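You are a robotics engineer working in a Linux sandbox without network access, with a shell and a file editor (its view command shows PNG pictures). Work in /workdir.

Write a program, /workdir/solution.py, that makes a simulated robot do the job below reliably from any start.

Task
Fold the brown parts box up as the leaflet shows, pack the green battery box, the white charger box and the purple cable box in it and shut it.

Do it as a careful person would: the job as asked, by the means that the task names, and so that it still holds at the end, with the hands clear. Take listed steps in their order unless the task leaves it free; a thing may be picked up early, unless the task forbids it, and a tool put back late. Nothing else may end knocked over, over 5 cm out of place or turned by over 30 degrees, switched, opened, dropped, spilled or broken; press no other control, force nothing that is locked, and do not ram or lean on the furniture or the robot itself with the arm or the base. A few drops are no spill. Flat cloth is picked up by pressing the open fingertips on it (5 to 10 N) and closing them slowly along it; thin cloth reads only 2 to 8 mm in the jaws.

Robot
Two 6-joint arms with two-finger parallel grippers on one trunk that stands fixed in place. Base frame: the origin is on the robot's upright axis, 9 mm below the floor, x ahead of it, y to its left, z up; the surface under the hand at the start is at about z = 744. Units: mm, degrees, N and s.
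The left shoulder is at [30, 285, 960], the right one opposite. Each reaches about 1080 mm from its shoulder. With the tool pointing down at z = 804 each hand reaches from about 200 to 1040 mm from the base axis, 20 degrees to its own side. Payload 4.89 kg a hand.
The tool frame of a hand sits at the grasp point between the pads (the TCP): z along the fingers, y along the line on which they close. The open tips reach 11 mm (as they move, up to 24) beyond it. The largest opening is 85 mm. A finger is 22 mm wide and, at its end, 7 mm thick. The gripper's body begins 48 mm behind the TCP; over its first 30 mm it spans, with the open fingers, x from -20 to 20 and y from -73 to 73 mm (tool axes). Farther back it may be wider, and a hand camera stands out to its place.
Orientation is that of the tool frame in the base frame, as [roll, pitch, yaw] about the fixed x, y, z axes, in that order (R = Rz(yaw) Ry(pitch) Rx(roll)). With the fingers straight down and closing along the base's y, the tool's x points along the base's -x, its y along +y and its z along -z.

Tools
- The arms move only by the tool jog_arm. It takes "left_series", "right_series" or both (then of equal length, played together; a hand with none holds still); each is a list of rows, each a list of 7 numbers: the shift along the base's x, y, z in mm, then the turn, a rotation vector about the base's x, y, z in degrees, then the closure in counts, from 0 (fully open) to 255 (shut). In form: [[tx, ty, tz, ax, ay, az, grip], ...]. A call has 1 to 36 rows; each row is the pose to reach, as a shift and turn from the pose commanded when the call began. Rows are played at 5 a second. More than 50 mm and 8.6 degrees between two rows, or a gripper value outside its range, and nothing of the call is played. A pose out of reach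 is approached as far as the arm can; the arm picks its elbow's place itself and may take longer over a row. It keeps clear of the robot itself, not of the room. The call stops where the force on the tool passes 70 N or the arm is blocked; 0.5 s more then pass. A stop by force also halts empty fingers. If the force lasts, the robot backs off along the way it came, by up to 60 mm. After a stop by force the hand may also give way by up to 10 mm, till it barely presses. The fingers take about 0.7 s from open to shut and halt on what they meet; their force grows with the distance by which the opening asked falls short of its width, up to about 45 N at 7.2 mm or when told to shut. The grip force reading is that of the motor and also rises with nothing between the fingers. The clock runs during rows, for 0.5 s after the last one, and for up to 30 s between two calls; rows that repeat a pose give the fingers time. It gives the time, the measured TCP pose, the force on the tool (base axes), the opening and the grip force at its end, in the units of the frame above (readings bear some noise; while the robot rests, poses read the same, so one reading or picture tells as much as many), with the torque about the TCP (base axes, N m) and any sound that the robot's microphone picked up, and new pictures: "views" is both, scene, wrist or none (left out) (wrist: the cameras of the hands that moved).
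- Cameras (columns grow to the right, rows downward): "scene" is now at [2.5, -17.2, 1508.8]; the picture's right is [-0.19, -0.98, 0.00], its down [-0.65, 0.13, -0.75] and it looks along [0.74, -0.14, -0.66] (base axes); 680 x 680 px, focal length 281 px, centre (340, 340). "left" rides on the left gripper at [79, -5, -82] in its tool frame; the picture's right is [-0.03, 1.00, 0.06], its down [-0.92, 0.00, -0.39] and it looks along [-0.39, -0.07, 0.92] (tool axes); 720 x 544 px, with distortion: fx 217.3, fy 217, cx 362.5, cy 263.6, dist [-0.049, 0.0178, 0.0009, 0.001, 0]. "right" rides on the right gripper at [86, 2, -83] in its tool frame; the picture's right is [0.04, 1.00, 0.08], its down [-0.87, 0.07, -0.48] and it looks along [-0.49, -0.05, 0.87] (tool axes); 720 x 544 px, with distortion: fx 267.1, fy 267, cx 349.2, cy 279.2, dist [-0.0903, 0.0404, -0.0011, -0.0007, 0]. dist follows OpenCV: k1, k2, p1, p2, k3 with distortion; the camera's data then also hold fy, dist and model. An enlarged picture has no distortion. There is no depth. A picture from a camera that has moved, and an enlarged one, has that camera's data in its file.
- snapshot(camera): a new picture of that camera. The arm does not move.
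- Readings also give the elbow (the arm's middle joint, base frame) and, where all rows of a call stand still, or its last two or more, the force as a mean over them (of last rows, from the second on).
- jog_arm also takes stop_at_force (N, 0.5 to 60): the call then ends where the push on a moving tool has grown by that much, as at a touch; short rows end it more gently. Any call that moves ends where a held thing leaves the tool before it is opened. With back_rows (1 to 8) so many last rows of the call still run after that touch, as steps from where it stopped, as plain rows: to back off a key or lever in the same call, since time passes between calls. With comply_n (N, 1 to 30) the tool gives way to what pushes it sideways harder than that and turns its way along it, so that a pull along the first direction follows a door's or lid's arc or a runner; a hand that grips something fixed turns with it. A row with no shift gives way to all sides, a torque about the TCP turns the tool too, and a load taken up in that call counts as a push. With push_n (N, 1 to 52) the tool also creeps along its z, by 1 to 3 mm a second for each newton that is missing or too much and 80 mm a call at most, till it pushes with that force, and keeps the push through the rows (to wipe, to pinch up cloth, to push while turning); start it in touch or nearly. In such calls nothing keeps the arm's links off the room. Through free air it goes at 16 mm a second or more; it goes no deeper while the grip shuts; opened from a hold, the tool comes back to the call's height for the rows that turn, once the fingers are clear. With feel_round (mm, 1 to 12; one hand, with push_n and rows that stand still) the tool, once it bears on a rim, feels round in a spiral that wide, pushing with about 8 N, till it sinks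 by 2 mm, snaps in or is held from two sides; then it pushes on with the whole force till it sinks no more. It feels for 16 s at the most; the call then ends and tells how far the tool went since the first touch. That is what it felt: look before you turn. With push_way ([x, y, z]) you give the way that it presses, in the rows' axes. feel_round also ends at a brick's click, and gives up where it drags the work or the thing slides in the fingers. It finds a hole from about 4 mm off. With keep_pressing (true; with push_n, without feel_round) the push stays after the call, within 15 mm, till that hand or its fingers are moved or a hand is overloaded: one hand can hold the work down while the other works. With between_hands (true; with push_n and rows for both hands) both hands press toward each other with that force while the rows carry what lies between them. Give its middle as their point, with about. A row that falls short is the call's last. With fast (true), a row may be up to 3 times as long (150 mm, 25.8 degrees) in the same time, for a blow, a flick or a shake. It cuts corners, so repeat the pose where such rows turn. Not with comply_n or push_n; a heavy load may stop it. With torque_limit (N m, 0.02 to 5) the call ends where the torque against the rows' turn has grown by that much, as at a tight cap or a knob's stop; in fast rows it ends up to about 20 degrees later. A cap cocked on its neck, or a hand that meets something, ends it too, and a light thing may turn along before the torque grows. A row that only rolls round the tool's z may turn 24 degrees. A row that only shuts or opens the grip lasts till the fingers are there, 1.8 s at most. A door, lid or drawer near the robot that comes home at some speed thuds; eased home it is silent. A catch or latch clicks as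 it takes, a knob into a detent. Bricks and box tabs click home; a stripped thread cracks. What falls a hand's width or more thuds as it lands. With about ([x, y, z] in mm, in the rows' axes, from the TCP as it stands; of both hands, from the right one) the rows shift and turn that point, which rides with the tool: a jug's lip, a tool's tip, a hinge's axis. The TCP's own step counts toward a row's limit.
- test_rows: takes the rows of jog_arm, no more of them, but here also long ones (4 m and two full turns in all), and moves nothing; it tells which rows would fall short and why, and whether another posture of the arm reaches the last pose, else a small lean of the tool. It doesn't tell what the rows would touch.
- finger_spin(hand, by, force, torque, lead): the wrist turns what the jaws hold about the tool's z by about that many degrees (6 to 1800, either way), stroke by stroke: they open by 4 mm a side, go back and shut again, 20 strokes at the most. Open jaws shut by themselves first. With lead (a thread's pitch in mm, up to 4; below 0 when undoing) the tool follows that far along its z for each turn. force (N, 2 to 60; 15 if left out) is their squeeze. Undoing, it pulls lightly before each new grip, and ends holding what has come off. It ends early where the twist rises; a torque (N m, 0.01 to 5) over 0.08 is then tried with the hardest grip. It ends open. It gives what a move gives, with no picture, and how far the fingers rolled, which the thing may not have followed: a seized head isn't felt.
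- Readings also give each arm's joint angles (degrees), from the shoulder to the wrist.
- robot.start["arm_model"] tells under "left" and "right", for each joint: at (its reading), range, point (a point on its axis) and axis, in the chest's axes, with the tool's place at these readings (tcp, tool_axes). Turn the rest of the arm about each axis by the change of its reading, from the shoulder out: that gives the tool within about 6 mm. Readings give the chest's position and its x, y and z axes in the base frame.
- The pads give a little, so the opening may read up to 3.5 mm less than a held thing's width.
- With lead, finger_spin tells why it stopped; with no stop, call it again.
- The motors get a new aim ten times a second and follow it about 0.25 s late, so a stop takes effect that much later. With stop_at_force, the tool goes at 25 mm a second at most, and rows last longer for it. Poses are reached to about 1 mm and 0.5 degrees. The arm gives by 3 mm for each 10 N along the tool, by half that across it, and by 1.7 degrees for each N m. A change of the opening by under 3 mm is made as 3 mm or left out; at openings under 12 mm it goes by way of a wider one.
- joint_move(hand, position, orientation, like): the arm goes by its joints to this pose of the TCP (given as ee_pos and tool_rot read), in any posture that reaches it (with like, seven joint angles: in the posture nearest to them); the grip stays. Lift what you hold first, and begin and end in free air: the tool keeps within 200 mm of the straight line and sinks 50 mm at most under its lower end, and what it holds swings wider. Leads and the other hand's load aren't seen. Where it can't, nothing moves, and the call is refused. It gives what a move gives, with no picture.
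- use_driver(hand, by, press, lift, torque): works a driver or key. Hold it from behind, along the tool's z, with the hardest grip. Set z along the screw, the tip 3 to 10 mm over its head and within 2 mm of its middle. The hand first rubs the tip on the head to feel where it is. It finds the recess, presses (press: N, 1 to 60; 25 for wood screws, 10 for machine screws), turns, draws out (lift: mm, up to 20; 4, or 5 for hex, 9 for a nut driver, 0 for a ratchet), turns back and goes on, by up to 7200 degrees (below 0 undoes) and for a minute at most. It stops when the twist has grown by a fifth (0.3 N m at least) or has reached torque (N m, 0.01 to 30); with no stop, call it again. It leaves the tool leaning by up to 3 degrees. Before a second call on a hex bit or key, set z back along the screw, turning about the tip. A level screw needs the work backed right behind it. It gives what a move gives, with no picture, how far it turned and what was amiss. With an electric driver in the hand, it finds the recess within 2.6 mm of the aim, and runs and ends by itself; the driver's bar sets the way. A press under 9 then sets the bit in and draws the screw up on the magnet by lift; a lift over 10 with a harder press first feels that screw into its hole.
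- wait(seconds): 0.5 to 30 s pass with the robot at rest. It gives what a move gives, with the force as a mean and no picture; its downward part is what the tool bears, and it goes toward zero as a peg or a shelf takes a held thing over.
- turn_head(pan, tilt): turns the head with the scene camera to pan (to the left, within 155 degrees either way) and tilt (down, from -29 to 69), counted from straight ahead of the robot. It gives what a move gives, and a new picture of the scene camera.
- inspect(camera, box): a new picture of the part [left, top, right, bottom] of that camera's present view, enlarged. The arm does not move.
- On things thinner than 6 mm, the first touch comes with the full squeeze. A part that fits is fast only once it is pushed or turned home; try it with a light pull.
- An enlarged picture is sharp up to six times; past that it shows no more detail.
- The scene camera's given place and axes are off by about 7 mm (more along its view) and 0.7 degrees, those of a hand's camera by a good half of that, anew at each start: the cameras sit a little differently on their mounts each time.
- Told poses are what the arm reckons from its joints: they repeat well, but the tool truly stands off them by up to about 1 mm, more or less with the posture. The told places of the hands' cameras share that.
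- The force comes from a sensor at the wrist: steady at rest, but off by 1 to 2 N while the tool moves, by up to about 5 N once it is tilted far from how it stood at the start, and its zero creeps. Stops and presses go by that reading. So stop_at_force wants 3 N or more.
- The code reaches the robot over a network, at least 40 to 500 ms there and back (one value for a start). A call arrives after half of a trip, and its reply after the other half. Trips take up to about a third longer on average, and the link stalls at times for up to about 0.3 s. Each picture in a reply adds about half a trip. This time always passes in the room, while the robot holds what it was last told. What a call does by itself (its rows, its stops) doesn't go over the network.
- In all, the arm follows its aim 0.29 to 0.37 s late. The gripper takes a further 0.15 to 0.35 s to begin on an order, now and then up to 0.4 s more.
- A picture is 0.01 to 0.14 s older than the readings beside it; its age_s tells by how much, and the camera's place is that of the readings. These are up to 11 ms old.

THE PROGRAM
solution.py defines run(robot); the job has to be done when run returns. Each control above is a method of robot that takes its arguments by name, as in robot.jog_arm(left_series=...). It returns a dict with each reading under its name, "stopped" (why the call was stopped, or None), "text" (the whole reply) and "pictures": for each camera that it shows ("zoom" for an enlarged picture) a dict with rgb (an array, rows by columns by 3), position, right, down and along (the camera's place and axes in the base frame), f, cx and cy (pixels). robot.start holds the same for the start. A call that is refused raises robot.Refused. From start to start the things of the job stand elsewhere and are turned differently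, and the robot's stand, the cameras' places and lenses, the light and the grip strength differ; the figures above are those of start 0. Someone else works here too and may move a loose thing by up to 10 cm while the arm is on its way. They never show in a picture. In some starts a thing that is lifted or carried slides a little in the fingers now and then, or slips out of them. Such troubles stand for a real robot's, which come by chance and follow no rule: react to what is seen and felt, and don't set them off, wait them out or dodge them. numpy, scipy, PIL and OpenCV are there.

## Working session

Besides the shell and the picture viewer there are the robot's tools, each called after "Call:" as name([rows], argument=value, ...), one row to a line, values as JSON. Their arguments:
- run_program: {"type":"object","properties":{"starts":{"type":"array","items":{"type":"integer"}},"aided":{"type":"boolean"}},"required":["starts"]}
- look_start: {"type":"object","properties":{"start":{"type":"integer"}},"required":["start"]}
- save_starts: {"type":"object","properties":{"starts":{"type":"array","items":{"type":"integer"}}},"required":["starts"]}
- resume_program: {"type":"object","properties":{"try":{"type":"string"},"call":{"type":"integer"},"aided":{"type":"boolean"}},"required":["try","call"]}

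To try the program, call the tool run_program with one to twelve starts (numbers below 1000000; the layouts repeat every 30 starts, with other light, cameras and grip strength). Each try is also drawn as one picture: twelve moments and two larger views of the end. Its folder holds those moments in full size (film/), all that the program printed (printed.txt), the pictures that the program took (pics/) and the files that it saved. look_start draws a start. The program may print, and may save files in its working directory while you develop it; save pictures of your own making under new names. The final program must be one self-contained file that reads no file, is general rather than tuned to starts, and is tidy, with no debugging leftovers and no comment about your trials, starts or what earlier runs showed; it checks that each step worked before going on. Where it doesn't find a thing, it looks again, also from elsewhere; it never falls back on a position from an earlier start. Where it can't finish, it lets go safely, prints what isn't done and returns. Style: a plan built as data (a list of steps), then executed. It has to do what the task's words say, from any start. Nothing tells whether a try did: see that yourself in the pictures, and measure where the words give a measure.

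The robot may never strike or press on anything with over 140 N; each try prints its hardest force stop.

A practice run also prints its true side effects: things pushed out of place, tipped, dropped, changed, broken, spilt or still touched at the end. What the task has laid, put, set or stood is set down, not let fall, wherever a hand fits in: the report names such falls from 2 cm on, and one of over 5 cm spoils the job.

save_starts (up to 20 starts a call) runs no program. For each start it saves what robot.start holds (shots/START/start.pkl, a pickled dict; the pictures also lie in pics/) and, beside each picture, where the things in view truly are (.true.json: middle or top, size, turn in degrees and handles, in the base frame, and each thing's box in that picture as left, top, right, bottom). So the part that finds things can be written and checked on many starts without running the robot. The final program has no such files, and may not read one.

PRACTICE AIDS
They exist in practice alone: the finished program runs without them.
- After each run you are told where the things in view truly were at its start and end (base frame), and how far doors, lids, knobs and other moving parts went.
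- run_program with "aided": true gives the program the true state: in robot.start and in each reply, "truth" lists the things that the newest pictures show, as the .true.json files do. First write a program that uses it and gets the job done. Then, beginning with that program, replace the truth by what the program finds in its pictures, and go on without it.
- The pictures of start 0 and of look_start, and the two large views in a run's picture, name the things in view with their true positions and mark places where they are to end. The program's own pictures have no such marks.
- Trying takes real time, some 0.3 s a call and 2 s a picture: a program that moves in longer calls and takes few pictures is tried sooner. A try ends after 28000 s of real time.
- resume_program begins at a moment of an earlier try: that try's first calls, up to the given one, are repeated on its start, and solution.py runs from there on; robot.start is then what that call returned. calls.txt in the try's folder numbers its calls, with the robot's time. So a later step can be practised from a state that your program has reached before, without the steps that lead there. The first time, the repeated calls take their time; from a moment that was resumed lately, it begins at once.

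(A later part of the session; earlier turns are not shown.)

```bash
cd /workdir/dev && cat src/40_worker.py src/20_carton.py
```

```text
# ---------------------------------------------------------------- looking and moving about

USUAL_BENCH_HEIGHT = 740.0
FRONT, BACK = "front", "back"
LIDWARD, FRONTWARD = (0, 1, 0), (0, -1, 0)


class Worker:
    """Knows the scene and gets about in it. The front hand works at the front wall, the back hand at the lid."""

    def __init__(self, robot):
        self.rig = Rig(robot)
        self.eyes = Eyes(robot, self.rig)
        self.carton = self.room = self.stand = self.spot = self.held = self.taken_at = None
        self.items, self.laid_in = {}, set()

    def hand(self, role):
        return HANDS[(role == FRONT) != (self.carton.handed > 0)]

    def margin(self, hand, poses):
        """The least room that an arm has in these poses: to its limits, the walls and the tall things."""
        arm = self.rig.arms[hand]
        return min(min(arm.slack(pose), self.room.clearance(arm.balls(pose))) for pose in poses)

    def travel(self, hand, goal):
        """Takes a hand to the goal over the carton, and over the tall things if they are in the way."""
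        routes = [self.rig.route(hand, goal, self.room.top + height)
                  for height in (max(self.carton.height() + 30, 55), LEVELS[-1] + 20)]
        self.rig.move(hand, max(routes, key=lambda route: min(5, round(self.margin(hand, route) / 5) * 5)))
        self.rig.settle(hand)

    def rise(self, hand, by):
        aim = self.rig.aim[hand]
        self.rig.move(hand, [self.rig.arms[hand].drawn_in(shifted(aim, Z * up)) for up in (12, 24, by)], 30)
        self.rig.settle(hand)

    def grip(self, hand, opening):
        self.rig.move(hand, [self.rig.aim[hand]._replace(opening=opening)] * 2)

    def park(self, *roles):
        """Takes hands aside, from where their cameras look at the carton."""
        for role in roles:
            hand, side = self.hand(role), -1 if role == FRONT else 1
            pose = max((tip_pose(self.spot.point(100, side * y, 200), self.spot.leaning(0, side * lean))
                        for y, lean in ((270, 15), (250, 5), (210, -5), (170, -15))),
                       key=lambda option: min(self.margin(hand, [option]), 5))
            if norm(pose.at - self.rig.aim[hand].at) > 20:
                self.travel(hand, pose)

    def overlook(self, middle, facing):
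        """Views from both hands high over a point, with the cameras on the robot's side (180) or the far one (0)."""
        ahead = atan2(middle[1], middle[0])
        routes = {}
        for hand, side in zip(HANDS, (90, -90)):
            arm, tip = self.rig.arms[hand], middle + Z * 300 - 25 * heading(ahead + facing)
            poses = [arm.drawn_in(tip_pose(tip + out * heading(ahead + side), tool_axes(-Z, heading(ahead + turned))))
                     for out in (190, 130, 70) for turned in facing + vec(0, 20, -20, 40, -40)]
            pose = max(poses, key=lambda p: min(self.margin(hand, [p]) if self.room else arm.slack(p), 0))
            routes[hand] = self.rig.route(hand, pose, middle[2] + 290)
        self.rig.play(routes)
        return [self.eyes.whole(hand) for hand in HANDS]

    def survey(self):
        """Finds the blank, learns from it how the cameras sit, feels the bench's height and maps the room."""
        eyes = self.eyes
        for pan in (0, -35, 35, None):
            blank, score = spot_blank(eyes.first.values(), USUAL_BENCH_HEIGHT)
            if score > 0.42:
                break
            if pan is None:
                raise Trouble("the flat blank is not in sight")
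            eyes.turn_head(pan)
        middle = blank.point(0, 70, 0)
        views = [*self.overlook(middle, 180), *self.overlook(middle, 0), eyes.zoom(middle, 340)]
        blank = spot_blank(views, USUAL_BENCH_HEIGHT)[0]
        self.map_room(views, blank, False)
        if min(agreement([view], self.carton) for view in views) < 0.5:
            raise Trouble("the views of the blank disagree")
        self.map_room(views, self.carton.changed(shift=Z * self.feel_bench()), True)
        before = self.carton
        self.look()
        if before.apart(self.carton) > 15:
            raise Trouble("the blank has been moved")

    def map_room(self, views, blank, felt):
        self.carton, self.eyes.mounts = calibrate(views, blank, felt)
        older = list(self.eyes.first.values())
        for view in older:
            view.mounted(self.eyes.mounts[view.camera])
        self.room = Room(views + older, self.eyes.first["scene"], self.carton)
        self.carton.handed = 1 if heading(self.carton.bearing) @ self.room.leftward < 0 else -1
        self.items = {}
        for name in USUAL_SIZES:
            if not self.see_item(name, views):
                self.see_item(name, views + older)

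    def feel_bench(self):
        """Touches the blank, and tells how much higher it lies than the pictures made it."""
        options = [(hand, tip_pose(self.carton.point(x, y, 18), tool_axes(-Z, -self.room.inward)))
                   for x, y in ((0, 0), (0, 100), (-50, -50), (50, -50), (0, 200)) for hand in HANDS]
        hand, pose = max(options, key=lambda option: min(
            40, self.margin(option[0], option[1:]), self.room.inside(option[1].at),
            *(item_gap(item, option[1].at) - 50 for item in self.items.values())))
        other = HANDS[hand == "left"]
        aside = self.rig.aim[other]._replace(axes=pose.axes)
        away = self.room.leftward * (1 if other == "left" else -1)
        aside = self.rig.arms[other].drawn_in(shifted(aside, away * max(0, 280 - (aside.at - pose.at) @ away)))
        self.rig.play({h: self.rig.route(h, p, self.room.top + 290) for h, p in ((hand, pose), (other, aside))})
        if not self.rig.move(hand, [shifted(pose, -Z * 34)], 2, stop_at_force=4):
            raise Trouble("the hand did not meet the blank")
        higher = tip_of(self.rig.pose(hand))[2] - CARD - 0.5 - self.room.top
        self.rise(hand, 70)
        if abs(higher) > 12:
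            raise Trouble("the hand met something else than the blank")
        return higher

    def see_item(self, name, views, near=None):
        others = [item for other, item in self.items.items() if other != name and name.startswith("white")]
        item = find_item(name, views, self.room, others, near)
        if item:
            self.items[name] = item
            self.room.mark_tall(low=covered([item_corners(item, 50)[:4]]))
        return item

    def look(self, *loose):
        """Brings the carton's place and angles up to date, and gives the views; loose panels may stand anyhow."""
        views = [self.eyes.zoom(self.carton.point(0, 70, 30), 330), *map(self.eyes.whole, HANDS)]
        carton = track([self.room.balanced(view) for view in views], self.carton, loose)
        if agreement(views, carton) < 0.5:
            raise Trouble("the carton does not look as it should")
        self.carton = carton
        return views


# ---------------------------------------------------------------- the carton

# Carton frame: the origin lies under the middle of the floor panel, x points to the side that is
# nearer to the robot, y to the lid and z up. Outlines are those of the flat blank.
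CARD = 1.5
Panel = namedtuple("Panel", "parent crease outward depth outline")


def both_halves(half):
    return half + [(-x, y) for x, y in reversed(half)]


def carton_panels():
    def panel(parent, crease, outward, outline):
        crease, outward = vec(*crease, CARD / 2), vec(*outward, 0)
        outline = np.array([(x, y, CARD / 2) for x, y in outline])
        return Panel(parent, crease, outward, ((outline - crease) @ outward).max(), outline)

    panels = {
        "floor": panel(None, (0, 79.7), (0, -1), both_halves([(100.9, -79.5), (100.9, 79.5)])),
        "front wall": panel("floor", (0, -79.5), (0, -1), both_halves([(101.8, -79.5), (101.8, -131.7)])),
        "wall top": panel("front wall", (0, -131.7), (0, -1), both_halves([(99.5, -131.7), (99.5, -136.3)])),
        "inner wall": panel("wall top", (0, -136.3), (0, -1), both_halves([(99.2, -136.3), (96.2, -186.2)])),
        "back wall": panel("floor", (0, 79.5), (0, 1), both_halves([(101.8, 79.5), (101.8, 131.6)])),
        "lid": panel("back wall", (0, 131.6), (0, 1), both_halves([(97.5, 131.6), (97.5, 283.7)])),
        "flap": panel("lid", (0, 283.7), (0, 1), both_halves([(94, 283.7), (83, 328)])),
    }
    for name, s in (("near", 1), ("far", -1)):
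        sided = lambda points: [(s * x, y) for x, y in points]
        panels[name + " side"] = panel("floor", (s * 100.9, 0), (s, 0), sided(
            [(100.9, -77.1), (153.3, -77.1), (153.3, 77.1), (100.9, 77.1)]))
        for end, e, tip in (("front", -1, 136.6), ("back", 1, 133.6)):
            panels[f"{name} {end} ear"] = panel(name + " side", (s * 100.9, e * 77.1), (0, e), sided(
                [(103, e * 77.1), (152.3, e * 77.1), (152.3, e * (tip - 19.7)), (142.4, e * tip), (103, e * tip)]))
        panels[name + " wing"] = panel("lid", (s * 97.5, 208), (s, 0), sided(
            [(97.5, 136.3), (107, 138.6), (116, 144.5), (125, 153.5), (134.5, 167.5), (143.3, 185),
             (143.3, 261), (97.5, 279)]))
    return panels


def edge_marks():
    """Pairs of points 1 mm apart along all edges, the panel of each, and the panel hinged there (or -1)."""
    def hinged(panel, a, b):
        return panel.parent and max(abs((end - panel.crease) @ panel.outward) for end in (a, b)) < 0.1

    marks = []
    for owner, (name, panel) in enumerate(PANELS.items()):
        for a, b in zip(panel.outline, np.roll(panel.outline, -1, axis=0)):
            child = [k for k, other in enumerate(PANELS.values()) if other.parent == name and hinged(other, a, b)]
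            count = 0 if hinged(panel, a, b) else int(round(norm(b - a) / 7))
            for point in a + np.outer(np.arange(count) + 0.5, b - a) / max(count, 1):
                marks.append(([point, point + unit(b - a)], owner, (child + [-1])[0]))
    return map(np.array, zip(*marks))


PANELS = carton_panels()
MARKS, MARK_OWNERS, MARK_CREASES = edge_marks()


def set_after(fold):
    """About the angle that a crease keeps once a finger has pushed it so far and let go."""
    return 0.6 * (fold - 20)


class Carton:
    """Where the carton lies and how far each crease is folded; the floor's angle tips it back onto its lid."""

    def __init__(self, origin, bearing, handed):
        self.origin, self.bearing, self.handed = np.array(origin, float), bearing, handed
        self.angles = dict.fromkeys(PANELS, 0.0)
        self.locked = ()

    @property
    def axes(self):
        """Left-handed when the lid lies to the robot's left, so that one plan serves both ways round."""
        return np.column_stack([heading(self.bearing - 90 * self.handed), heading(self.bearing), Z])

    def point(self, *local):
        return self.origin + self.axes @ vec(*local)

    def way(self, *local):
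        return self.axes @ vec(*local)

    def local(self, points):
        return (points - self.origin) @ self.axes

    def leaning(self, near, lidward, camera=(1, 0, 0)):
        """Tool axes with the wrist leaning toward the robot and toward the lid by these angles."""
        return tool_axes(-self.way(tan(near), tan(lidward), 1), self.way(*camera))

    def apart(self, other):
        """About how far the ends of two cartons lie from each other."""
        return norm(other.origin - self.origin) + 3.5 * abs(wrap(other.bearing - self.bearing))

    def changed(self, angles=None, shift=(0, 0, 0), spin=0.0):
        other = Carton(self.origin + shift, self.bearing + spin, self.handed)
        other.angles, other.locked = {**self.angles, **(angles or {})}, self.locked
        return other

    def placing(self, name, parent=None):
        """Axes and shift that take a panel from the flat blank to where it is now."""
        panel = PANELS[name]
        axes, shift = parent or (self.placing(panel.parent) if panel.parent else (self.axes, self.origin))
        fold = turn(cross(panel.outward, Z), self.angles[name])
        return axes @ fold, shift + axes @ (panel.crease - fold @ panel.crease)

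    def on(self, name, x, y):
        """Where the blank's point (x, y) of that panel is now."""
        axes, shift = self.placing(name)
        return shift + axes @ vec(x, y, CARD / 2)

    def outline(self, name):
        axes, shift = self.placing(name)
        return PANELS[name].outline @ axes.T + shift

    def marks(self):
        """Where the edge marks are now, and the points 1 mm farther along their edges."""
        placed = {}
        for name, panel in PANELS.items():
            placed[name] = self.placing(name, placed.get(panel.parent))
        axes, shifts = map(np.array, zip(*placed.values()))
        return np.einsum("nij,nkj->kni", axes[MARK_OWNERS], MARKS) + shifts[MARK_OWNERS]

    def height(self):
        return self.marks()[0][:, 2].max() - self.origin[2]

    def hides(self, points, eye):
        """Which points lie behind a panel, seen from the eye."""
        hidden = np.zeros(len(points), bool)
        for name, panel in PANELS.items():
            axes, shift = self.placing(name)
            spots, top = ((p - shift) @ axes - Z * CARD / 2 for p in (points, eye))
            behind = spots[:, 2] * np.sign(top[2]) < -1
            share = spots[behind, 2:] / (spots[behind, 2:] - top[2])
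            hidden[behind] |= within(spots[behind] + (top - spots[behind]) * share, panel.outline) > 0.5
        return hidden
Run033: 10/11 shut OK; 92 (layout 2) FAILED: forearm leant 70-74 N (repeatedly) in the slide descent.
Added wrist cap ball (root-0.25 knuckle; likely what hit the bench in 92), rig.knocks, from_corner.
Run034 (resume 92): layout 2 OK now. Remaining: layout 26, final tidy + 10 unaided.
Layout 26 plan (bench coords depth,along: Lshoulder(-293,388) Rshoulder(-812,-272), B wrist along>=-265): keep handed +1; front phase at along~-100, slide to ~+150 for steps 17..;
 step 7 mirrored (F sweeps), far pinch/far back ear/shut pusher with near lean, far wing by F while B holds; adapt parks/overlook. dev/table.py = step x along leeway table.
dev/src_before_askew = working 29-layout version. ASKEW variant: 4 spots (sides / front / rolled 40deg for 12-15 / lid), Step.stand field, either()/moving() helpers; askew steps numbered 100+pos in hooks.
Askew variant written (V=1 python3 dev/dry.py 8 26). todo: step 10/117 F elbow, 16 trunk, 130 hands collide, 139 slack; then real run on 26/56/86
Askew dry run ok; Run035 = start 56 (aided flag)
```

```bash
cd /workdir/dev && cat src/10_base.py; cat build.py; cat hooks.py; cat logs
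```

```text
"""Fold a one-piece mailer box from its flat blank, pack three small boxes in it and shut it.

Lengths are in mm, angles in degrees and forces in N.
"""
from collections import namedtuple
from contextlib import suppress
from itertools import chain, islice

import cv2
import numpy as np
from scipy import ndimage, optimize
from scipy.spatial.transform import Rotation

X, Y, Z = np.eye(3)
HANDS = ("left", "right")


class Trouble(Exception):
    """A step did not work."""


# ---------------------------------------------------------------- geometry

def vec(*parts):
    return np.array(parts, float)


def norm(v):
    return float(np.linalg.norm(v))


def unit(v):
    return np.asarray(v, float) / max(norm(v), 1e-9)


def sin(angle):
    return np.sin(np.radians(angle))


def cos(angle):
    return np.cos(np.radians(angle))


def tan(angle):
    return np.tan(np.radians(angle))


def atan2(y, x):
    return np.degrees(np.arctan2(y, x))


def acos(c):
    return np.degrees(np.arccos(np.clip(c, -1, 1)))


def wrap(angle, period=360):
    return (angle + period / 2) % period - period / 2


def cross(a, b):
    return vec(a[1] * b[2] - a[2] * b[1], a[2] * b[0] - a[0] * b[2], a[0] * b[1] - a[1] * b[0])


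def turn(axis, angle):
    return cv2.Rodrigues(unit(axis) * np.radians(angle))[0]


def turn_between(a, b):
    """Rotation vector that takes the axes a to the axes b."""
    return Rotation.from_matrix(b @ a.T).as_rotvec(degrees=True)


def heading(angle):
    return vec(cos(angle), sin(angle), 0)


def tool_axes(pointing, camera_side):
    """Axes of a tool whose fingers point one way, with its camera toward the other."""
    z = unit(pointing)
    x = unit(camera_side - z * (camera_side @ z))
    return np.column_stack([x, cross(z, x), z])


def spaced(first, last, step):
    return np.linspace(first, last, int(np.ceil(abs(last - first) / step)) + 1)


def within(points, outline):
    """How far plane points lie inside a convex outline."""
    edges = np.roll(outline, -1, axis=0) - outline
    normals = np.column_stack([edges[:, 1], -edges[:, 0]]) / np.hypot(edges[:, 0], edges[:, 1])[:, None]
    normals *= np.sign(np.sum(normals * (outline.mean(0) - outline)[:, :2], axis=1))[:, None]
    return (points[..., :2] @ normals.T - np.sum(normals * outline[:, :2], axis=1)).min(-1)


# ---------------------------------------------------------------- arms

Pose = namedtuple("Pose", "at axes opening")

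PAD_HALF_WIDTH = 11.0
FINGER_THICKNESS = 7.0
FULL_OPENING = 85.0


def tip_length(opening):
    """How far the fingertips reach beyond the TCP; they swing on links of 57.5 mm."""
    return np.sqrt(57.5 ** 2 - (opening / 2 - 5.7) ** 2) - 33.2


def tip_pose(tip, axes, opening=0.0):
    return Pose(tip - axes[:, 2] * tip_length(opening), axes, opening)


def tip_of(pose):
    return pose.at + pose.axes[:, 2] * tip_length(pose.opening)


def tip_extent(axes, way):
    """How far the shut fingertips stand out from their middle in that direction."""
    return PAD_HALF_WIDTH * abs(axes[:, 0] @ way) + FINGER_THICKNESS * abs(axes[:, 1] @ way)


def shifted(pose, by):
    return pose._replace(at=pose.at + by)


def hand_balls(pose):
    """Balls (x, y, z, radius) that cover the gripper and its camera, the fingertips first."""
    half, tip = pose.opening / 2, tip_length(pose.opening)
    fingers = [(half + 4, tip - 9, 12), (half + 5, tip - 25, 12), (half + 7, tip - 41, 13),
               (0.8 * half + 18, tip - 59, 19), (0.45 * half + 36, -58, 22), (35, -76, 27)]
    balls = np.array([(0, s * y, z, r) for y, z, r in fingers for s in (1, -1)] + [
        (0, 0, -76, 28), (0, 0, -118, 42), (-40, 0, -101, 21), (0, 0, -160, 42), (0, 0, -200, 44),
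        (82, 0, -97, 23)])
    return np.column_stack([balls[:, :3] @ pose.axes.T + pose.at, balls[:, 3]])


def ball_gap(these, those):
    return (np.linalg.norm(these[:, None, :3] - those[:, :3], axis=2) - these[:, None, 3] - those[:, 3]).min()


class Arm:
    """Closed-form kinematics of one arm; the right arm is solved as the left one's mirror image."""

    def __init__(self, hand, start):
        model = start["arm_model"][hand]
        self.mirror = vec(1, 1 if hand == "left" else -1, 1)
        points = np.array(model["point"]) * self.mirror
        tcp = np.array(model["tcp"]) * self.mirror
        across = unit(model["axis"][1]) * self.mirror
        flat = lambda v: norm(v - across * (v @ across))
        self.shoulder = points[0] + np.array(start["chest position"]) * self.mirror
        self.base = self.shoulder * self.mirror
        self.upper, self.fore = flat(points[3] - points[1]), flat(points[4] - points[3])
        self.offset = abs((points[5] - points[0]) @ across)
        self.knuckle = abs((points[6] - points[5]) @ (unit(model["axis"][5]) * self.mirror))
        self.length = abs((tcp - points[5]) @ (unit(model["axis"][6]) * self.mirror))
        self.limits = np.delete(np.array(model["range"]), 2, axis=0)

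    def wrist(self, at, pointing):
        """Wrist point, heading, sideways axis and knuckle direction, all mirrored."""
        centre = (at - self.length * pointing) * self.mirror
        out = centre - self.shoulder
        bearing = atan2(out[1], out[0]) + 90 - acos(self.offset / max(norm(out[:2]), self.offset))
        side = heading(bearing + 90)
        return centre, bearing, side, unit(cross(pointing * self.mirror, side))

    def solve(self, pose):
        """Joint angles, spare reach, and the arm's skeleton from the elbow to the wrist."""
        x, z = pose.axes[:, 0] * self.mirror, pose.axes[:, 2] * self.mirror
        centre, bearing, side, knuckle = self.wrist(pose.at, pose.axes[:, 2])
        ahead = heading(bearing)
        root = centre - self.knuckle * knuckle
        out, up = (root - self.shoulder) @ ahead, root[2] - self.shoulder[2]
        span = np.hypot(out, up)
        elbow = acos((span ** 2 - self.upper ** 2 - self.fore ** 2) / (2 * self.upper * self.fore))
        lift = atan2(out, up) - atan2(self.fore * sin(elbow), self.upper + self.fore * cos(elbow))
        joints = vec(-bearing, lift, elbow, lift + elbow + atan2(knuckle[2], knuckle @ ahead),
                     acos(-z @ side), atan2(x @ cross(z, knuckle), -x @ knuckle))
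        bend = self.shoulder + self.upper * (ahead * sin(lift) + Z * cos(lift))
        skeleton = np.array([bend, root + side * self.offset, root, centre]) * self.mirror
        return joints, self.upper + self.fore - span, skeleton

    def balls(self, pose):
        """Balls that cover the hand and the arm."""
        bend, end, root, centre = self.solve(pose)[2]
        inward, knuckle = root - end, centre - root
        links = [(centre, centre - 25 * pose.axes[:, 2], 46, 2), (centre + 0.2 * knuckle, root - 0.25 * knuckle, 46, 5),
                 (root, end - 0.15 * inward, 47, 4), (end, bend, 48, 8),
                 (bend + 0.15 * inward, bend + 1.25 * inward, 70, 4), (bend + inward, self.base + inward, 62, 7)]
        return np.vstack([hand_balls(pose)] + [np.linspace([*a, r], [*b, r], n) for a, b, r, n in links])

    def slack(self, pose):
        """Distance from the nearest limit of the arm or from the trunk; below zero the pose is out of reach."""
        joints, spare, skeleton = self.solve(pose)
        ends = np.delete(np.minimum(joints - self.limits[:, 0], self.limits[:, 1] - joints), 2)
        trunk = np.maximum(skeleton[1:, 0] - 224, skeleton[1:, 2] - 882).min()
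        return min(spare - 8, 3 * (ends.min() - 5), 3 * (75 - abs(joints[4] - 90)), 6 * (156 - joints[2]), trunk)

    def drawn_in(self, pose):
        """The pose, moved toward the shoulder if it is beyond the stretched arm."""
        while self.solve(pose)[1] < 9:
            pose = shifted(pose, 3 * unit((self.base - pose.at) * (1, 1, 0)))
        return pose

    def spin(self, first, last):
        """How far the tool turns on its way between two poses."""
        swing = acos(first.axes[:, 2] @ last.axes[:, 2])
        roll = self.solve(first)[0][5] - self.solve(last)[0][5]
        return max(np.hypot(swing, roll), norm(turn_between(first.axes, last.axes)))

    def glide(self, first, last, count):
        """Poses on a straight line, with the wrist rolling the way that its joint allows."""
        rolls = self.solve(first)[0][5], self.solve(last)[0][5]
        poses = []
        for share in np.linspace(0, 1, count + 1)[1:]:
            at = first.at + (last.at - first.at) * share
            z = unit(first.axes[:, 2] * (1 - share) + last.axes[:, 2] * share)
            knuckle = self.wrist(at, z)[3]
            roll = rolls[0] + (rolls[1] - rolls[0]) * share
            x = (cross(z * self.mirror, knuckle) * sin(roll) - knuckle * cos(roll)) * self.mirror
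            poses.append(Pose(at, tool_axes(z, x), last.opening))
        return poses


class Slipped(Trouble):
    """What a hand carried has left it."""


class Rig:
    """Moves the hands through absolute poses and keeps the newest readings."""

    def __init__(self, robot):
        self.robot = robot
        self.reply = robot.start
        self.arms = {hand: Arm(hand, robot.start) for hand in HANDS}
        self.aim = {hand: self.pose(hand) for hand in HANDS}
        self.carrying, self.clicks, self.knocks, self.way_back = None, 0, 0, {}

    def note(self, reply):
        self.reply = reply
        self.clicks += str(reply.get("heard")).count("click")
        self.knocks += "leant on" in reply["text"]

    def pose(self, hand):
        axes = Rotation.from_euler("xyz", self.reply[hand + "_tool_rot"], degrees=True).as_matrix()
        return Pose(vec(*self.reply[hand + "_ee_pos"]), axes, min(self.opening(hand), FULL_OPENING))

    def opening(self, hand):
        return float(self.reply[hand + "_grip_width"])

    def force(self, hand):
        return vec(*self.reply.get(hand + "_mean force", self.reply[hand + "_ft_force"]))

    def rest(self, seconds=0.5):
        self.note(self.robot.wait(seconds=seconds))

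    def rows(self, hand, poses, step):
        """The poses, filled in so that no row is longer than step or turns too far."""
        rows, last = [], self.aim[hand]
        for pose in poses:
            spin = turn_between(last.axes, pose.axes)
            count = int(np.ceil(max(norm(pose.at - last.at) / step, norm(spin) / 8, 1e-3)))
            for share in np.arange(1, count + 1) / count:
                rows.append(Pose(last.at + (pose.at - last.at) * share,
                                 turn(spin, norm(spin) * share) @ last.axes, pose.opening))
            last = pose
        return rows

    def play(self, paths, step=45.0, **options):
        """Runs the hands along their paths; true if a touch that was asked for ended the move."""
        rows = {hand: self.rows(hand, poses, step) for hand, poses in paths.items()}
        count = max(map(len, rows.values()))
        rows = {hand: [self.aim[hand], *r, *r[-1:] * (count - len(r))] for hand, r in rows.items()}
        self.way_back = {}
        for first in range(0, count, 36):
            parts, series = {hand: r[first:first + 37] for hand, r in rows.items()}, {}
            for hand, (origin, *part) in parts.items():
                series[hand + "_series"] = [
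                    [*(p.at - origin.at).tolist(), *turn_between(origin.axes, p.axes).tolist(),
                     int(round(255 * (1 - p.opening / FULL_OPENING)))] for p in part]
            self.note(self.robot.jog_arm(**series, **options))
            why = self.reply["stopped"] or ("out of reach" if "out of reach" in self.reply["text"] else "")
            for hand, part in parts.items():
                self.aim[hand] = self.pose(hand)._replace(opening=part[-1].opening) if why else part[-1]
            if not why:
                continue
            done = first + min(np.argmin([norm(p.at - self.aim[hand].at) for p in part]) for hand, part in parts.items())
            self.way_back = {hand: r[done::-1][:7] for hand, r in rows.items()}
            if "stop_at_force" in options and "force" in why:
                return True
            if "left the tool" not in why:
                raise Trouble(f"a move of the {' and '.join(rows)} hand fell short: {why}")
            if self.carrying in rows:
                raise Slipped("it slipped out of the fingers")
            return self.play({hand: r[max(done, 1):] for hand, r in rows.items()}, step, **options)
        return False

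    def back_off(self):
        """Goes back a little the way that a stopped move came."""
        if self.way_back:
            self.play(self.way_back, 20)

    def move(self, hand, poses, step=45.0, **options):
        return self.play({hand: poses}, step, **options)

    def settle(self, hand):
        """In free air the aim is where the hand stands, even after a stop has shifted it."""
        pose = self.pose(hand)
        if norm(pose.at - self.aim[hand].at) > 2.5 or norm(turn_between(pose.axes, self.aim[hand].axes)) > 1.5:
            self.rest()
            self.aim[hand] = self.pose(hand)._replace(opening=self.aim[hand].opening)

    def route(self, hand, goal, height):
        """Up until all of the hand is above a height, across, and down to the goal."""
        arm = self.arms[hand]
        up, over = (arm.drawn_in(shifted(pose, Z * max(0, height - (hand_balls(pose) @ (0, 0, 1, -1)).min())))
                    for pose in (self.aim[hand], goal))
        return [up, *arm.glide(up, over, int(max(norm(over.at - up.at) / 44, arm.spin(up, over) / 7)) + 1), goal]
#!/usr/bin/env python3
"""build.py [--final] [--resume RUNDIRPREFIX STEP] [--stop STEP] [--marks] [--truth] [--extra file]"""
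import argparse,glob,base64,pickle,zlib
a=argparse.ArgumentParser(); a.add_argument('--final',action='store_true'); a.add_argument('--truth',action='store_true'); a.add_argument('--resume',nargs=2); a.add_argument('--stop',type=int); a.add_argument('--marks',action='store_true'); a.add_argument('--extra')
a=a.parse_args()
s=''.join(open(f).read() for f in sorted(glob.glob('/workdir/dev/src/*.py')))
if not a.final:
    st=None
    if a.resume:
        d=sorted(glob.glob(f'/workdir/runs/{a.resume[0]}*'))[0]; raw=open(f'{d}/state{a.resume[1]}.pkl','rb').read(); st=base64.b64encode(raw).decode()
        print('resume',d.split('/')[-1],'call',pickle.loads(zlib.decompress(raw))[1],len(st))
    s+=f"\nSTATE={st!r}\nSTOP={a.stop!r}\nTRUTH={a.truth}\nDEVMARKS={a.marks}\n"+open('/workdir/dev/hooks.py').read()
    if a.extra: s+=open(a.extra).read()
compile(s,'solution.py','exec'); open('/workdir/solution.py','w').write(s)

# ======================= DEV HOOKS
import builtins, pickle, base64, traceback, time, zlib, sys
np.set_printoptions(precision=1, suppress=True, linewidth=220)
_log = open('log.txt', 'w')
def print(*a, **k): builtins.print(*a, **k, file=_log, flush=True)
KNOWN = set('stopped text time pictures truth arm_model taken'.split() + ['chest position', 'chest axes', 'head pan, tilt'] + [h + '_' + k for h in HANDS for k in ('ee_pos', 'tool_rot', 'ft_force', 'ft_torque', 'grip_width', 'finger_force', 'joint angles', 'elbow')])
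def ints(v): return ','.join(str(int(round(x))) for x in v)
def truth_of(r): return {x['name'].replace('brown parts box ', ''): x for x in r.get('truth', [])}
class Counting:
    def __init__(s, r, n): s._r = r; s.n = n; s.start = r.start; s.Refused = r.Refused; s.T = truth_of(r.start); s.shots = []
    def __getattr__(s, k):
        f = getattr(s._r, k)
        def call(**kw):
            s.n += 1; r = f(**kw); s.T.update(truth_of(r))
            for cam, p in r.get('pictures', {}).items(): s.shots.append((s.n, cam, {a: b for a, b in p.items() if a != 'rgb'}))
            for key in r:
                if key not in KNOWN and 'joints allow' not in key and 'mean force' not in key and 'times; it' not in key and 'so far' not in key and 'stopped in row' not in key: print('   NOTE', s.n, key[:60], str(r[key])[:70])
            if r.get('stopped') and ('stop_at_force' not in kw or kw['stop_at_force'] > 10): print('   STOP', s.n, r['stopped'][:80])
            return r
        return call
def dev_name(job, k):
    a, b = ('near', 'far') if job.carton.handed > 0 else ('far', 'near')
    return k.replace('right', a).replace('left', b).replace('lid wing', 'wing').replace('lid flap', 'flap')
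def short(n): return ''.join(w[0] + 'g' * (w == 'wing') for w in n.split()) if ' ' in n else n
def true_carton(job):
    T = job.rig.robot.T; b = T.get('brown parts box')
    if not b: return None
    c = job.carton.changed(); c.bearing = b['yaw'] + 90; c.angles['floor'] = b['tilt'] if b['tilt'] > 3 else 0
    c.origin[:2] = (vec(*b['centre']) - c.way(0, 79.7 * (1 - cos(b['tilt'])), 0))[:2]
    for k, v in T.items():
        if 'now' in v and dev_name(job, k) in PANELS: c.angles[dev_name(job, k)] = v['now']
    return c
SHOWN = {}
def freeze(o):
    if isinstance(o, tuple) and hasattr(o, '_fields'): return ('__nt', type(o).__name__, [freeze(v) for v in o])
    if isinstance(o, dict): return {k: freeze(v) for k, v in o.items() if k != 'pictures'}
    if isinstance(o, list): return [freeze(v) for v in o]
    if type(o).__name__ in globals() and hasattr(o, '__dict__'): return ('__ob', type(o).__name__, freeze({k: (v[:, :1] if k == 'clear' else np.float16(np.round(np.minimum(v, 300) / 2) * 2) if k in ('from_tall', 'from_slender') else v) for k, v in o.__dict__.items() if k not in ('robot', 'rig', 'tones')}))
    return o
def thaw(o):
    if isinstance(o, tuple) and len(o) == 3 and isinstance(o[0], str) and o[0] == '__nt': return globals()[o[1]](*[thaw(v) for v in o[2]])
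    if isinstance(o, tuple) and len(o) == 3 and isinstance(o[0], str) and o[0] == '__ob':
        c = globals()[o[1]]; x = c.__new__(c); x.__dict__.update(thaw(o[2])); return x
    if isinstance(o, dict): return {k: thaw(v) for k, v in o.items()}
    if isinstance(o, list): return [thaw(v) for v in o]
    if isinstance(o, np.ndarray) and o.dtype == np.float16: return np.float32(o)
    return o
JOB = [None]
def hook(owner, name):
    def deco(f):
        old = owner[name] if isinstance(owner, dict) else getattr(owner, name); new = lambda *a, **k: f(old, *a, **k)
        owner.__setitem__(name, new) if isinstance(owner, dict) else setattr(owner, name, new)
    return deco
@hook(globals(), 'track')
def _(old, views, carton, loose):
    job = JOB[0]; R = job.rig.robot; t0 = time.process_time(); c = old(views, carton, loose); t = true_carton(job)
    pickle.dump(freeze(dict(shots=R.shots[-len(views):], reply=job.rig.reply, prior=carton, loose=loose, got=c, true=t)), open(f'look{R.n:03d}.pkl', 'wb'))
    ref = t or c; parts = []
    for n in PANELS:
        bad = t and abs(c.angles[n] - t.angles[n]) > (5 if n not in ('wall top', 'inner wall') and t.angles[n] > -3 else 15)
        if abs(ref.angles[n] - SHOWN.get(n, 0)) > 2.5 or (bad and abs(c.angles[n] - SHOWN.get(n + '!', 1e3)) > 4):
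            parts.append(f'{short(n)}={ref.angles[n]:.0f}' + (f'!{c.angles[n]:.0f}' if bad else '')); SHOWN[n] = ref.angles[n]; SHOWN[n + '!'] = c.angles[n]
    err = [*t.local(c.origin)[:2], wrap(c.bearing - t.bearing)] if t else [0, 0, 0]; moved = [*carton.local(c.origin)[:2], wrap(c.bearing - carton.bearing)]; ag = agreement(views, c)
    if parts or np.abs(err).max() > 2.5 or np.abs(moved).max() > 2.5 or ag < .7:
        print(f'  look {R.n} a{ag * 100:.0f}', *(['mv', ints(moved)] if np.abs(moved).max() > 2.5 else []), *(['err', ints(err)] if np.abs(err).max() > 1.5 else []), *parts)
    return t if TRUTH and t else c
@hook(Worker, 'see_item')
def _(old, job, name, views, near=None):
    was = job.items.get(name); it = old(job, name, views, near); R = job.rig.robot; b = R.T.get(name)
    pickle.dump(freeze(dict(shots=R.shots[-len(views):], reply=job.rig.reply, carton=job.carton, items=job.items, near=near, name=name, got=it, true=b)), open(f'item{R.n:03d}{name[0]}.pkl', 'wb'))
    if it is None: print('  item', R.n, name[:6], 'NONE')
    elif b:
        k = int(b['size'][1] > b['size'][0]); e = [*(it.at - b['centre'])[:2], wrap(it.bearing - b['yaw'] - 90 * k, 90), *(it.size[:2] - sorted(b['size'][:2])[::-1])]
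        if np.abs(e).max() > (3 if near is not None else 6): print('  item', R.n, name[:6], 'err', ints(e))
    if it is not None and was is not None and norm(was.at - it.at) > 12: print('  item', R.n, name[:6], 'moved', ints((it.at - was.at)[:2]))
    return it
@hook(Packer, 'pick')
def _(old, job, name, grasp):
    old(job, name, grasp); h = grasp.hand
    print('  pick', job.rig.robot.n, name[:6], *grasp, f"w{width_in(grasp, job.items[name]):.1f} ask{job.rig.aim[h].opening:.1f} got{job.rig.opening(h):.1f} {job.rig.reply[h + '_finger_force']}N")
@hook(Packer, 'slide')
def _(old, job, name): print('  slide', job.rig.robot.n, name[:6]); return old(job, name)
@hook(Folder, 'gently')
def _(old, job, hand, *a):
    try: old(job, hand, *a)
    finally:
        if DEVMARKS:
            job.eyes.zoom(job.carton.point(0, 70, 30), 260); t = true_carton(job)
            print('  mark', job.rig.robot.n, 'F', ints(job.rig.force(hand) @ job.carton.axes), t and ints(job.carton.local(t.origin)[:2]), *(f'{short(n)}={t.angles[n]:.0f}' for n in PANELS if t and abs(t.angles[n] - SHOWN.get(n, 0)) > 5))
class Stop(Exception): pass
FULL = list(PLAN)
@hook(globals(), 'carry_out')
def _(old, job, step):
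    JOB[0] = job; pos = next(k for k, s in enumerate(FULL) if s is step); i = 100 + pos if step.stand == ASKEW else sum(s.stand != ASKEW for s in FULL[:pos]); R = job.rig.robot
    old(job, step); more = ''
    if i == 0: more = f"top {job.room.top:.1f}/{R.T.get('brown parts box', {}).get('foot_top_z', [0])[0]} edge {ints(job.room.point(0, job.room.local(vec(0, 0, 0))[1])[:2])} walls {len(job.room.walls)} handed {job.carton.handed}"
    if step.skill.__name__.startswith('choose') and job.spot: more = f'spot {ints(job.spot.origin[:2])} {job.spot.bearing:.0f} from {ints(job.carton.origin[:2])} {job.carton.bearing:.0f} aside {[n[:5] for n in job.lying_in(job.work_area(job.spot))]}'
    print(f"[{i} {step.skill.__name__} {R.n} t{job.rig.reply['time']:.0f}]", more)
    open(f'state{i}.pkl', 'wb').write(zlib.compress(pickle.dumps((pos + 1, R.n, freeze(job), freeze(job.rig)))))
    if i == STOP: raise Stop()
@hook(globals(), 'run')
def _(old, robot):
    R = Counting(robot, 0)
    if STATE:
        first, R.n, job, rig = pickle.loads(zlib.decompress(base64.b64decode(STATE))); job = thaw(job); job.rig = job.eyes.rig = thaw(rig); job.rig.robot = job.eyes.robot = R; job.rig.__dict__.setdefault('knocks', 0)
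        SHOWN.update(job.carton.angles); del PLAN[:first]; Folder.__init__ = lambda s, r: s.__dict__.update(job.__dict__)
    try: old(R)
    except Stop: pass
    except Exception: print(traceback.format_exc()[-900:])
#!/usr/bin/env python3
"""logs RUN [all]: what is unusual in the logs of all starts of a run"""
import sys,glob,re
USUAL={'fs':[12,77,73,90],'ns':[77,73,90],'nfe':[73,90,84,95],'ffe':[72,90,84,95],'wt':[57,48,80,89],'iw':[92,97],'fw':[46,89],'nbe':[90,83],'fbe':[90,83],'bw':[28,25,88],'floor':[25,0],'fwg':[50,90],'flap':[50,87],'nwg':[91,83],'lid':[93]}
for d in sorted(glob.glob(f'/workdir/runs/{sys.argv[1]}*')):
    out=[]; step=''
    for l in open(d+'/log.txt'):
        l=' '.join(l.split()); m=re.match(r'\[(\d+) \w+ (\d+) t\d+\] ?(.*)',l)
        if m:
            step=f'[{m[1]}#{m[2]}] '
            if m[1]=='1': out.append(m[3])
            continue
        if len(sys.argv)<3:
            if l.startswith('look'):
                l=re.sub(r' (\w+)=(-?\d+)(?![\d!])',lambda k:'' if any(abs(int(k[2])-u)<5 for u in USUAL.get(k[1],[])) else k[0],l)
                l=re.sub(r' mv (\S+)',lambda k:'' if max(abs(int(x)) for x in k[1].split(','))<10 else k[0],l)
                if len(l.split())==3 and int(l.split()[2][1:])>=65: continue
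            if l.endswith('click, click') or ('left the tool' in l and step.startswith('[11#')): continue
            if l.startswith('pick'): l=' '.join(l.split()[1:7]+l.split()[8:])
        out.append(step+l[:150]); step=''
    print('==',d.split('/')[-1],'|'.join(out))
```

```bash
cd /workdir/dev; tail -n 42 ../runs/035_start56*/log.txt | cut -c1-150; cat dry.py
```

```text
[112 choose_spot 178 t329] spot 691,198 -51 from 616,296 309 aside []
  item 184 green  NONE
  item 184 purple NONE
[113 make_room 191 t347] 
  look 206 a92 mv -4,-23,1
  look 221 a91 mv -2,-6,0
[114 drag 237 t406] 
  look 253 a96 wt=57
[10 lift 253 t440] 
  look 269 a95 fw=46 wt=47 ns=70
[117 lift 269 t469] 
[118 choose_spot 271 t477] spot 628,340 -91 from 691,200 309 aside []
  item 277 white  err -1,5,6,-5,-4
[119 make_room 277 t485] 
  look 294 a94 mv -1,30,16 fw=35 wt=46!69
  look 309 a89 mv -1,23,12
  look 325 a91 mv 0,9,7
  look 342 a92 mv 0,6,5
  look 358 a93 mv 0,3,4
  look 374 a92 mv 0,3,4
  look 389 a94 mv 0,1,3
  look 404 a93 mv 0,1,3
slide the carton there: the blank does not come to the bench's edge
  look 428 a94 mv 0,0,3
  look 444 a94 mv 0,0,3
  look 460 a93 mv 0,0,3
  look 478 a93 mv 0,0,3
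  look 494 a93 mv 0,0,3
  look 510 a94 mv 0,0,3
  look 526 a93 mv 0,0,3
  look 542 a93 mv 0,0,3
slide the carton there: the blank does not come to the bench's edge
  look 564 a94 mv 0,0,3
  look 580 a94 mv 0,0,3
  look 596 a94 mv 0,0,3
  look 612 a94 mv 0,0,3
  look 628 a93 mv 0,0,3
  look 644 a93 mv 0,-1,3
  look 661 a94 mv 0,0,3
  look 677 a93 mv 0,0,3
slide the carton there: the blank does not come to the bench's edge
Not done: slide the carton there; roll the inner wall over the ears; press its tabs home; turn the near back ear in; turn the far back ear in; choose 
"""dry.py S...: kinematic dry run of the plan on surveyed starts (no vision after the survey)"""
exec(open('/workdir/dev/lib.py').read())
def ints(v): return ','.join(str(int(round(x))) for x in v)
def boxes(o):
    B=[]; h=o/2; d=24-tip_length(o)
    def add(x0,x1,y0,y1,b0,b1,both=False):
        for s in ((1,-1) if both else (1,)): B.append(((x0+x1)/2,s*(y0+y1)/2,-(b0+b1)/2,(x1-x0)/2,(y1-y0)/2,(b1-b0)/2))
    add(-11,11,h,h+7,0,38,1); add(-7.5,7.5,h,h+12.5,7,45,1)
    for b in np.arange(43,91,6): add(-14-4*(b>55),14+4*(b>55),h*max(0,1-(b-43)/30),np.interp(b+3,(48,91),(h+27,61+h*.28)),b-d*(b-43)/48,b+6-d*(b-37)/48,1)
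    add(-20,20,-63,63,91-d,105-d); add(-20,20,-45,45,105-d,125-d); add(-38,38,-40,40,125-d,270-d); add(-54,-30,-20,20,107-d,144-d); add(67,97,-15,15,105-d,140-d); add(20,70,-6,6,120-d,135-d)
    return np.array(B)
def dist(pose,P):
    B=boxes(pose.opening); q=(P-tip_of(pose))@pose.axes; e=np.abs(q[:,None]-B[:,:3])-B[:,3:]
    return (np.linalg.norm(np.maximum(e,0),axis=2)+np.minimum(e.max(2),0)).min(0)
REP={}; J=[None]; CLOCK=[0]; TRAVEL=[0]
def note(k,v,info=''):
    if v<REP.get(k,(1e9,))[0]: REP[k]=(v,info)
def play(rig,paths,step=45.,**o):
    j=J[0]; rows={h:rig.rows(h,p,step) for h,p in paths.items()}; CLOCK[0]+=max(map(len,rows.values()))*.2+.8; M=j.carton.marks()[0]
    for h,R in rows.items():
        role='F' if h==j.hand(FRONT) else 'B'; oh=HANDS[h=='left']; other=rig.arms[oh].balls(rig.aim[oh])
        for p in R:
            at=ints(j.carton.local(tip_of(p))); b=rig.arms[h].balls(p)
            note(role+' slack',rig.arms[h].slack(p),at+'|'+ints(rig.arms[h].solve(p)[0])); note(role+' room',j.room.clearance(b),at)
            if len(rows)==1: note('hands',(np.linalg.norm(b[:,None,:3]-other[:,:3],axis=2)-b[:,None,3]-other[:,3]).min(),at)
            if TRAVEL[0] and p is not R[0]: note(role+' travel',dist(p,M).min()+3,at)
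        rig.aim[h]=R[-1]
    return False
Rig.play=play; Rig.settle=lambda s,h:None; Rig.pose=lambda s,h,old=Rig.pose:s.aim[h] if J[0] else old(s,h)
Rig.opening=lambda s,h,old=Rig.opening:s.aim[h].opening+3 if J[0] else old(s,h)
def trav(j,h,g,old=Worker.travel): TRAVEL[0]=1; old(j,h,g); TRAVEL[0]=0
Worker.travel=trav; Worker.look=lambda j,*a:None; shows=lambda *a:True
def bear(j,h,p,f):
    j.rig.move(h,[p]); j.rig.clicks=2
    if f==7 and h==j.hand(BACK): j.carton=stages_between(j.carton,j.spot,999)[-1]
    return Z*0
Folder.bear_down=bear; Packer.search=lambda j,*n:j.park(FRONT,BACK)
def slide(j,n):
    hand,pose,shift=next(j.slides(n),[None]*3)
    if not hand: raise Trouble('no hand '+n)
    j.travel(hand,short_of(pose)); j.rig.move(hand,[shifted(pose,Z*12),pose,shifted(pose,shift)],20); j.rise(hand,HOVER); j.items[n]=j.items[n]._replace(at=j.items[n].at+shift); j.park(FRONT,BACK); print(' S'+n[0],end='')
Packer.slide=slide
for s in sys.argv[2:]:
    J[0]=None
    if s.isdigit(): j=staged(int(s)); j.room.from_tall[:]=500; j.room.from_slender[:]=500
    else: j=state(s,0)
    c=j.carton
    J[0]=j; j.see_item=lambda n,*a:j.items[n]; j.eyes.whole=lambda h:None; j.room.balanced=lambda v:v; CLOCK[0]=0; print('\n',s,end='')
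    j.stand=None
    for pos,step in list(enumerate(PLAN))[1:]:
        if step.stand not in (None,j.stand): continue
        i=100+pos if step.stand==ASKEW else sum(q.stand!=ASKEW for q in PLAN[:pos])
        if step.skill.__name__ in os.environ.get('SKIP',''): continue
        if i==1: j.overlook(c.point(0,70,0),180); j.overlook(c.point(0,70,0),0)
        t0=time.time(); j.rig.clicks=2
        try: carry_out(j,step)
        except Trouble as t: print(f' [{i}] TROUBLE',str(t)[:30],end='')
        if step.skill.__name__.startswith('choose') and j.spot: print('  spot',ints(j.spot.origin[:2] if j.stand==FACING else j.room.local(j.spot.origin)),''.join(n[0] for n in j.lying_in(j.work_area(j.spot))),end='')
        bad='; '.join(f'{k} {v:.0f}'+f'@{i}'*('V' in os.environ) for k,(v,i) in REP.items() if v<float(sys.argv[1])); REP.clear()
        if bad: print(f' [{i}]',bad,end='')
```

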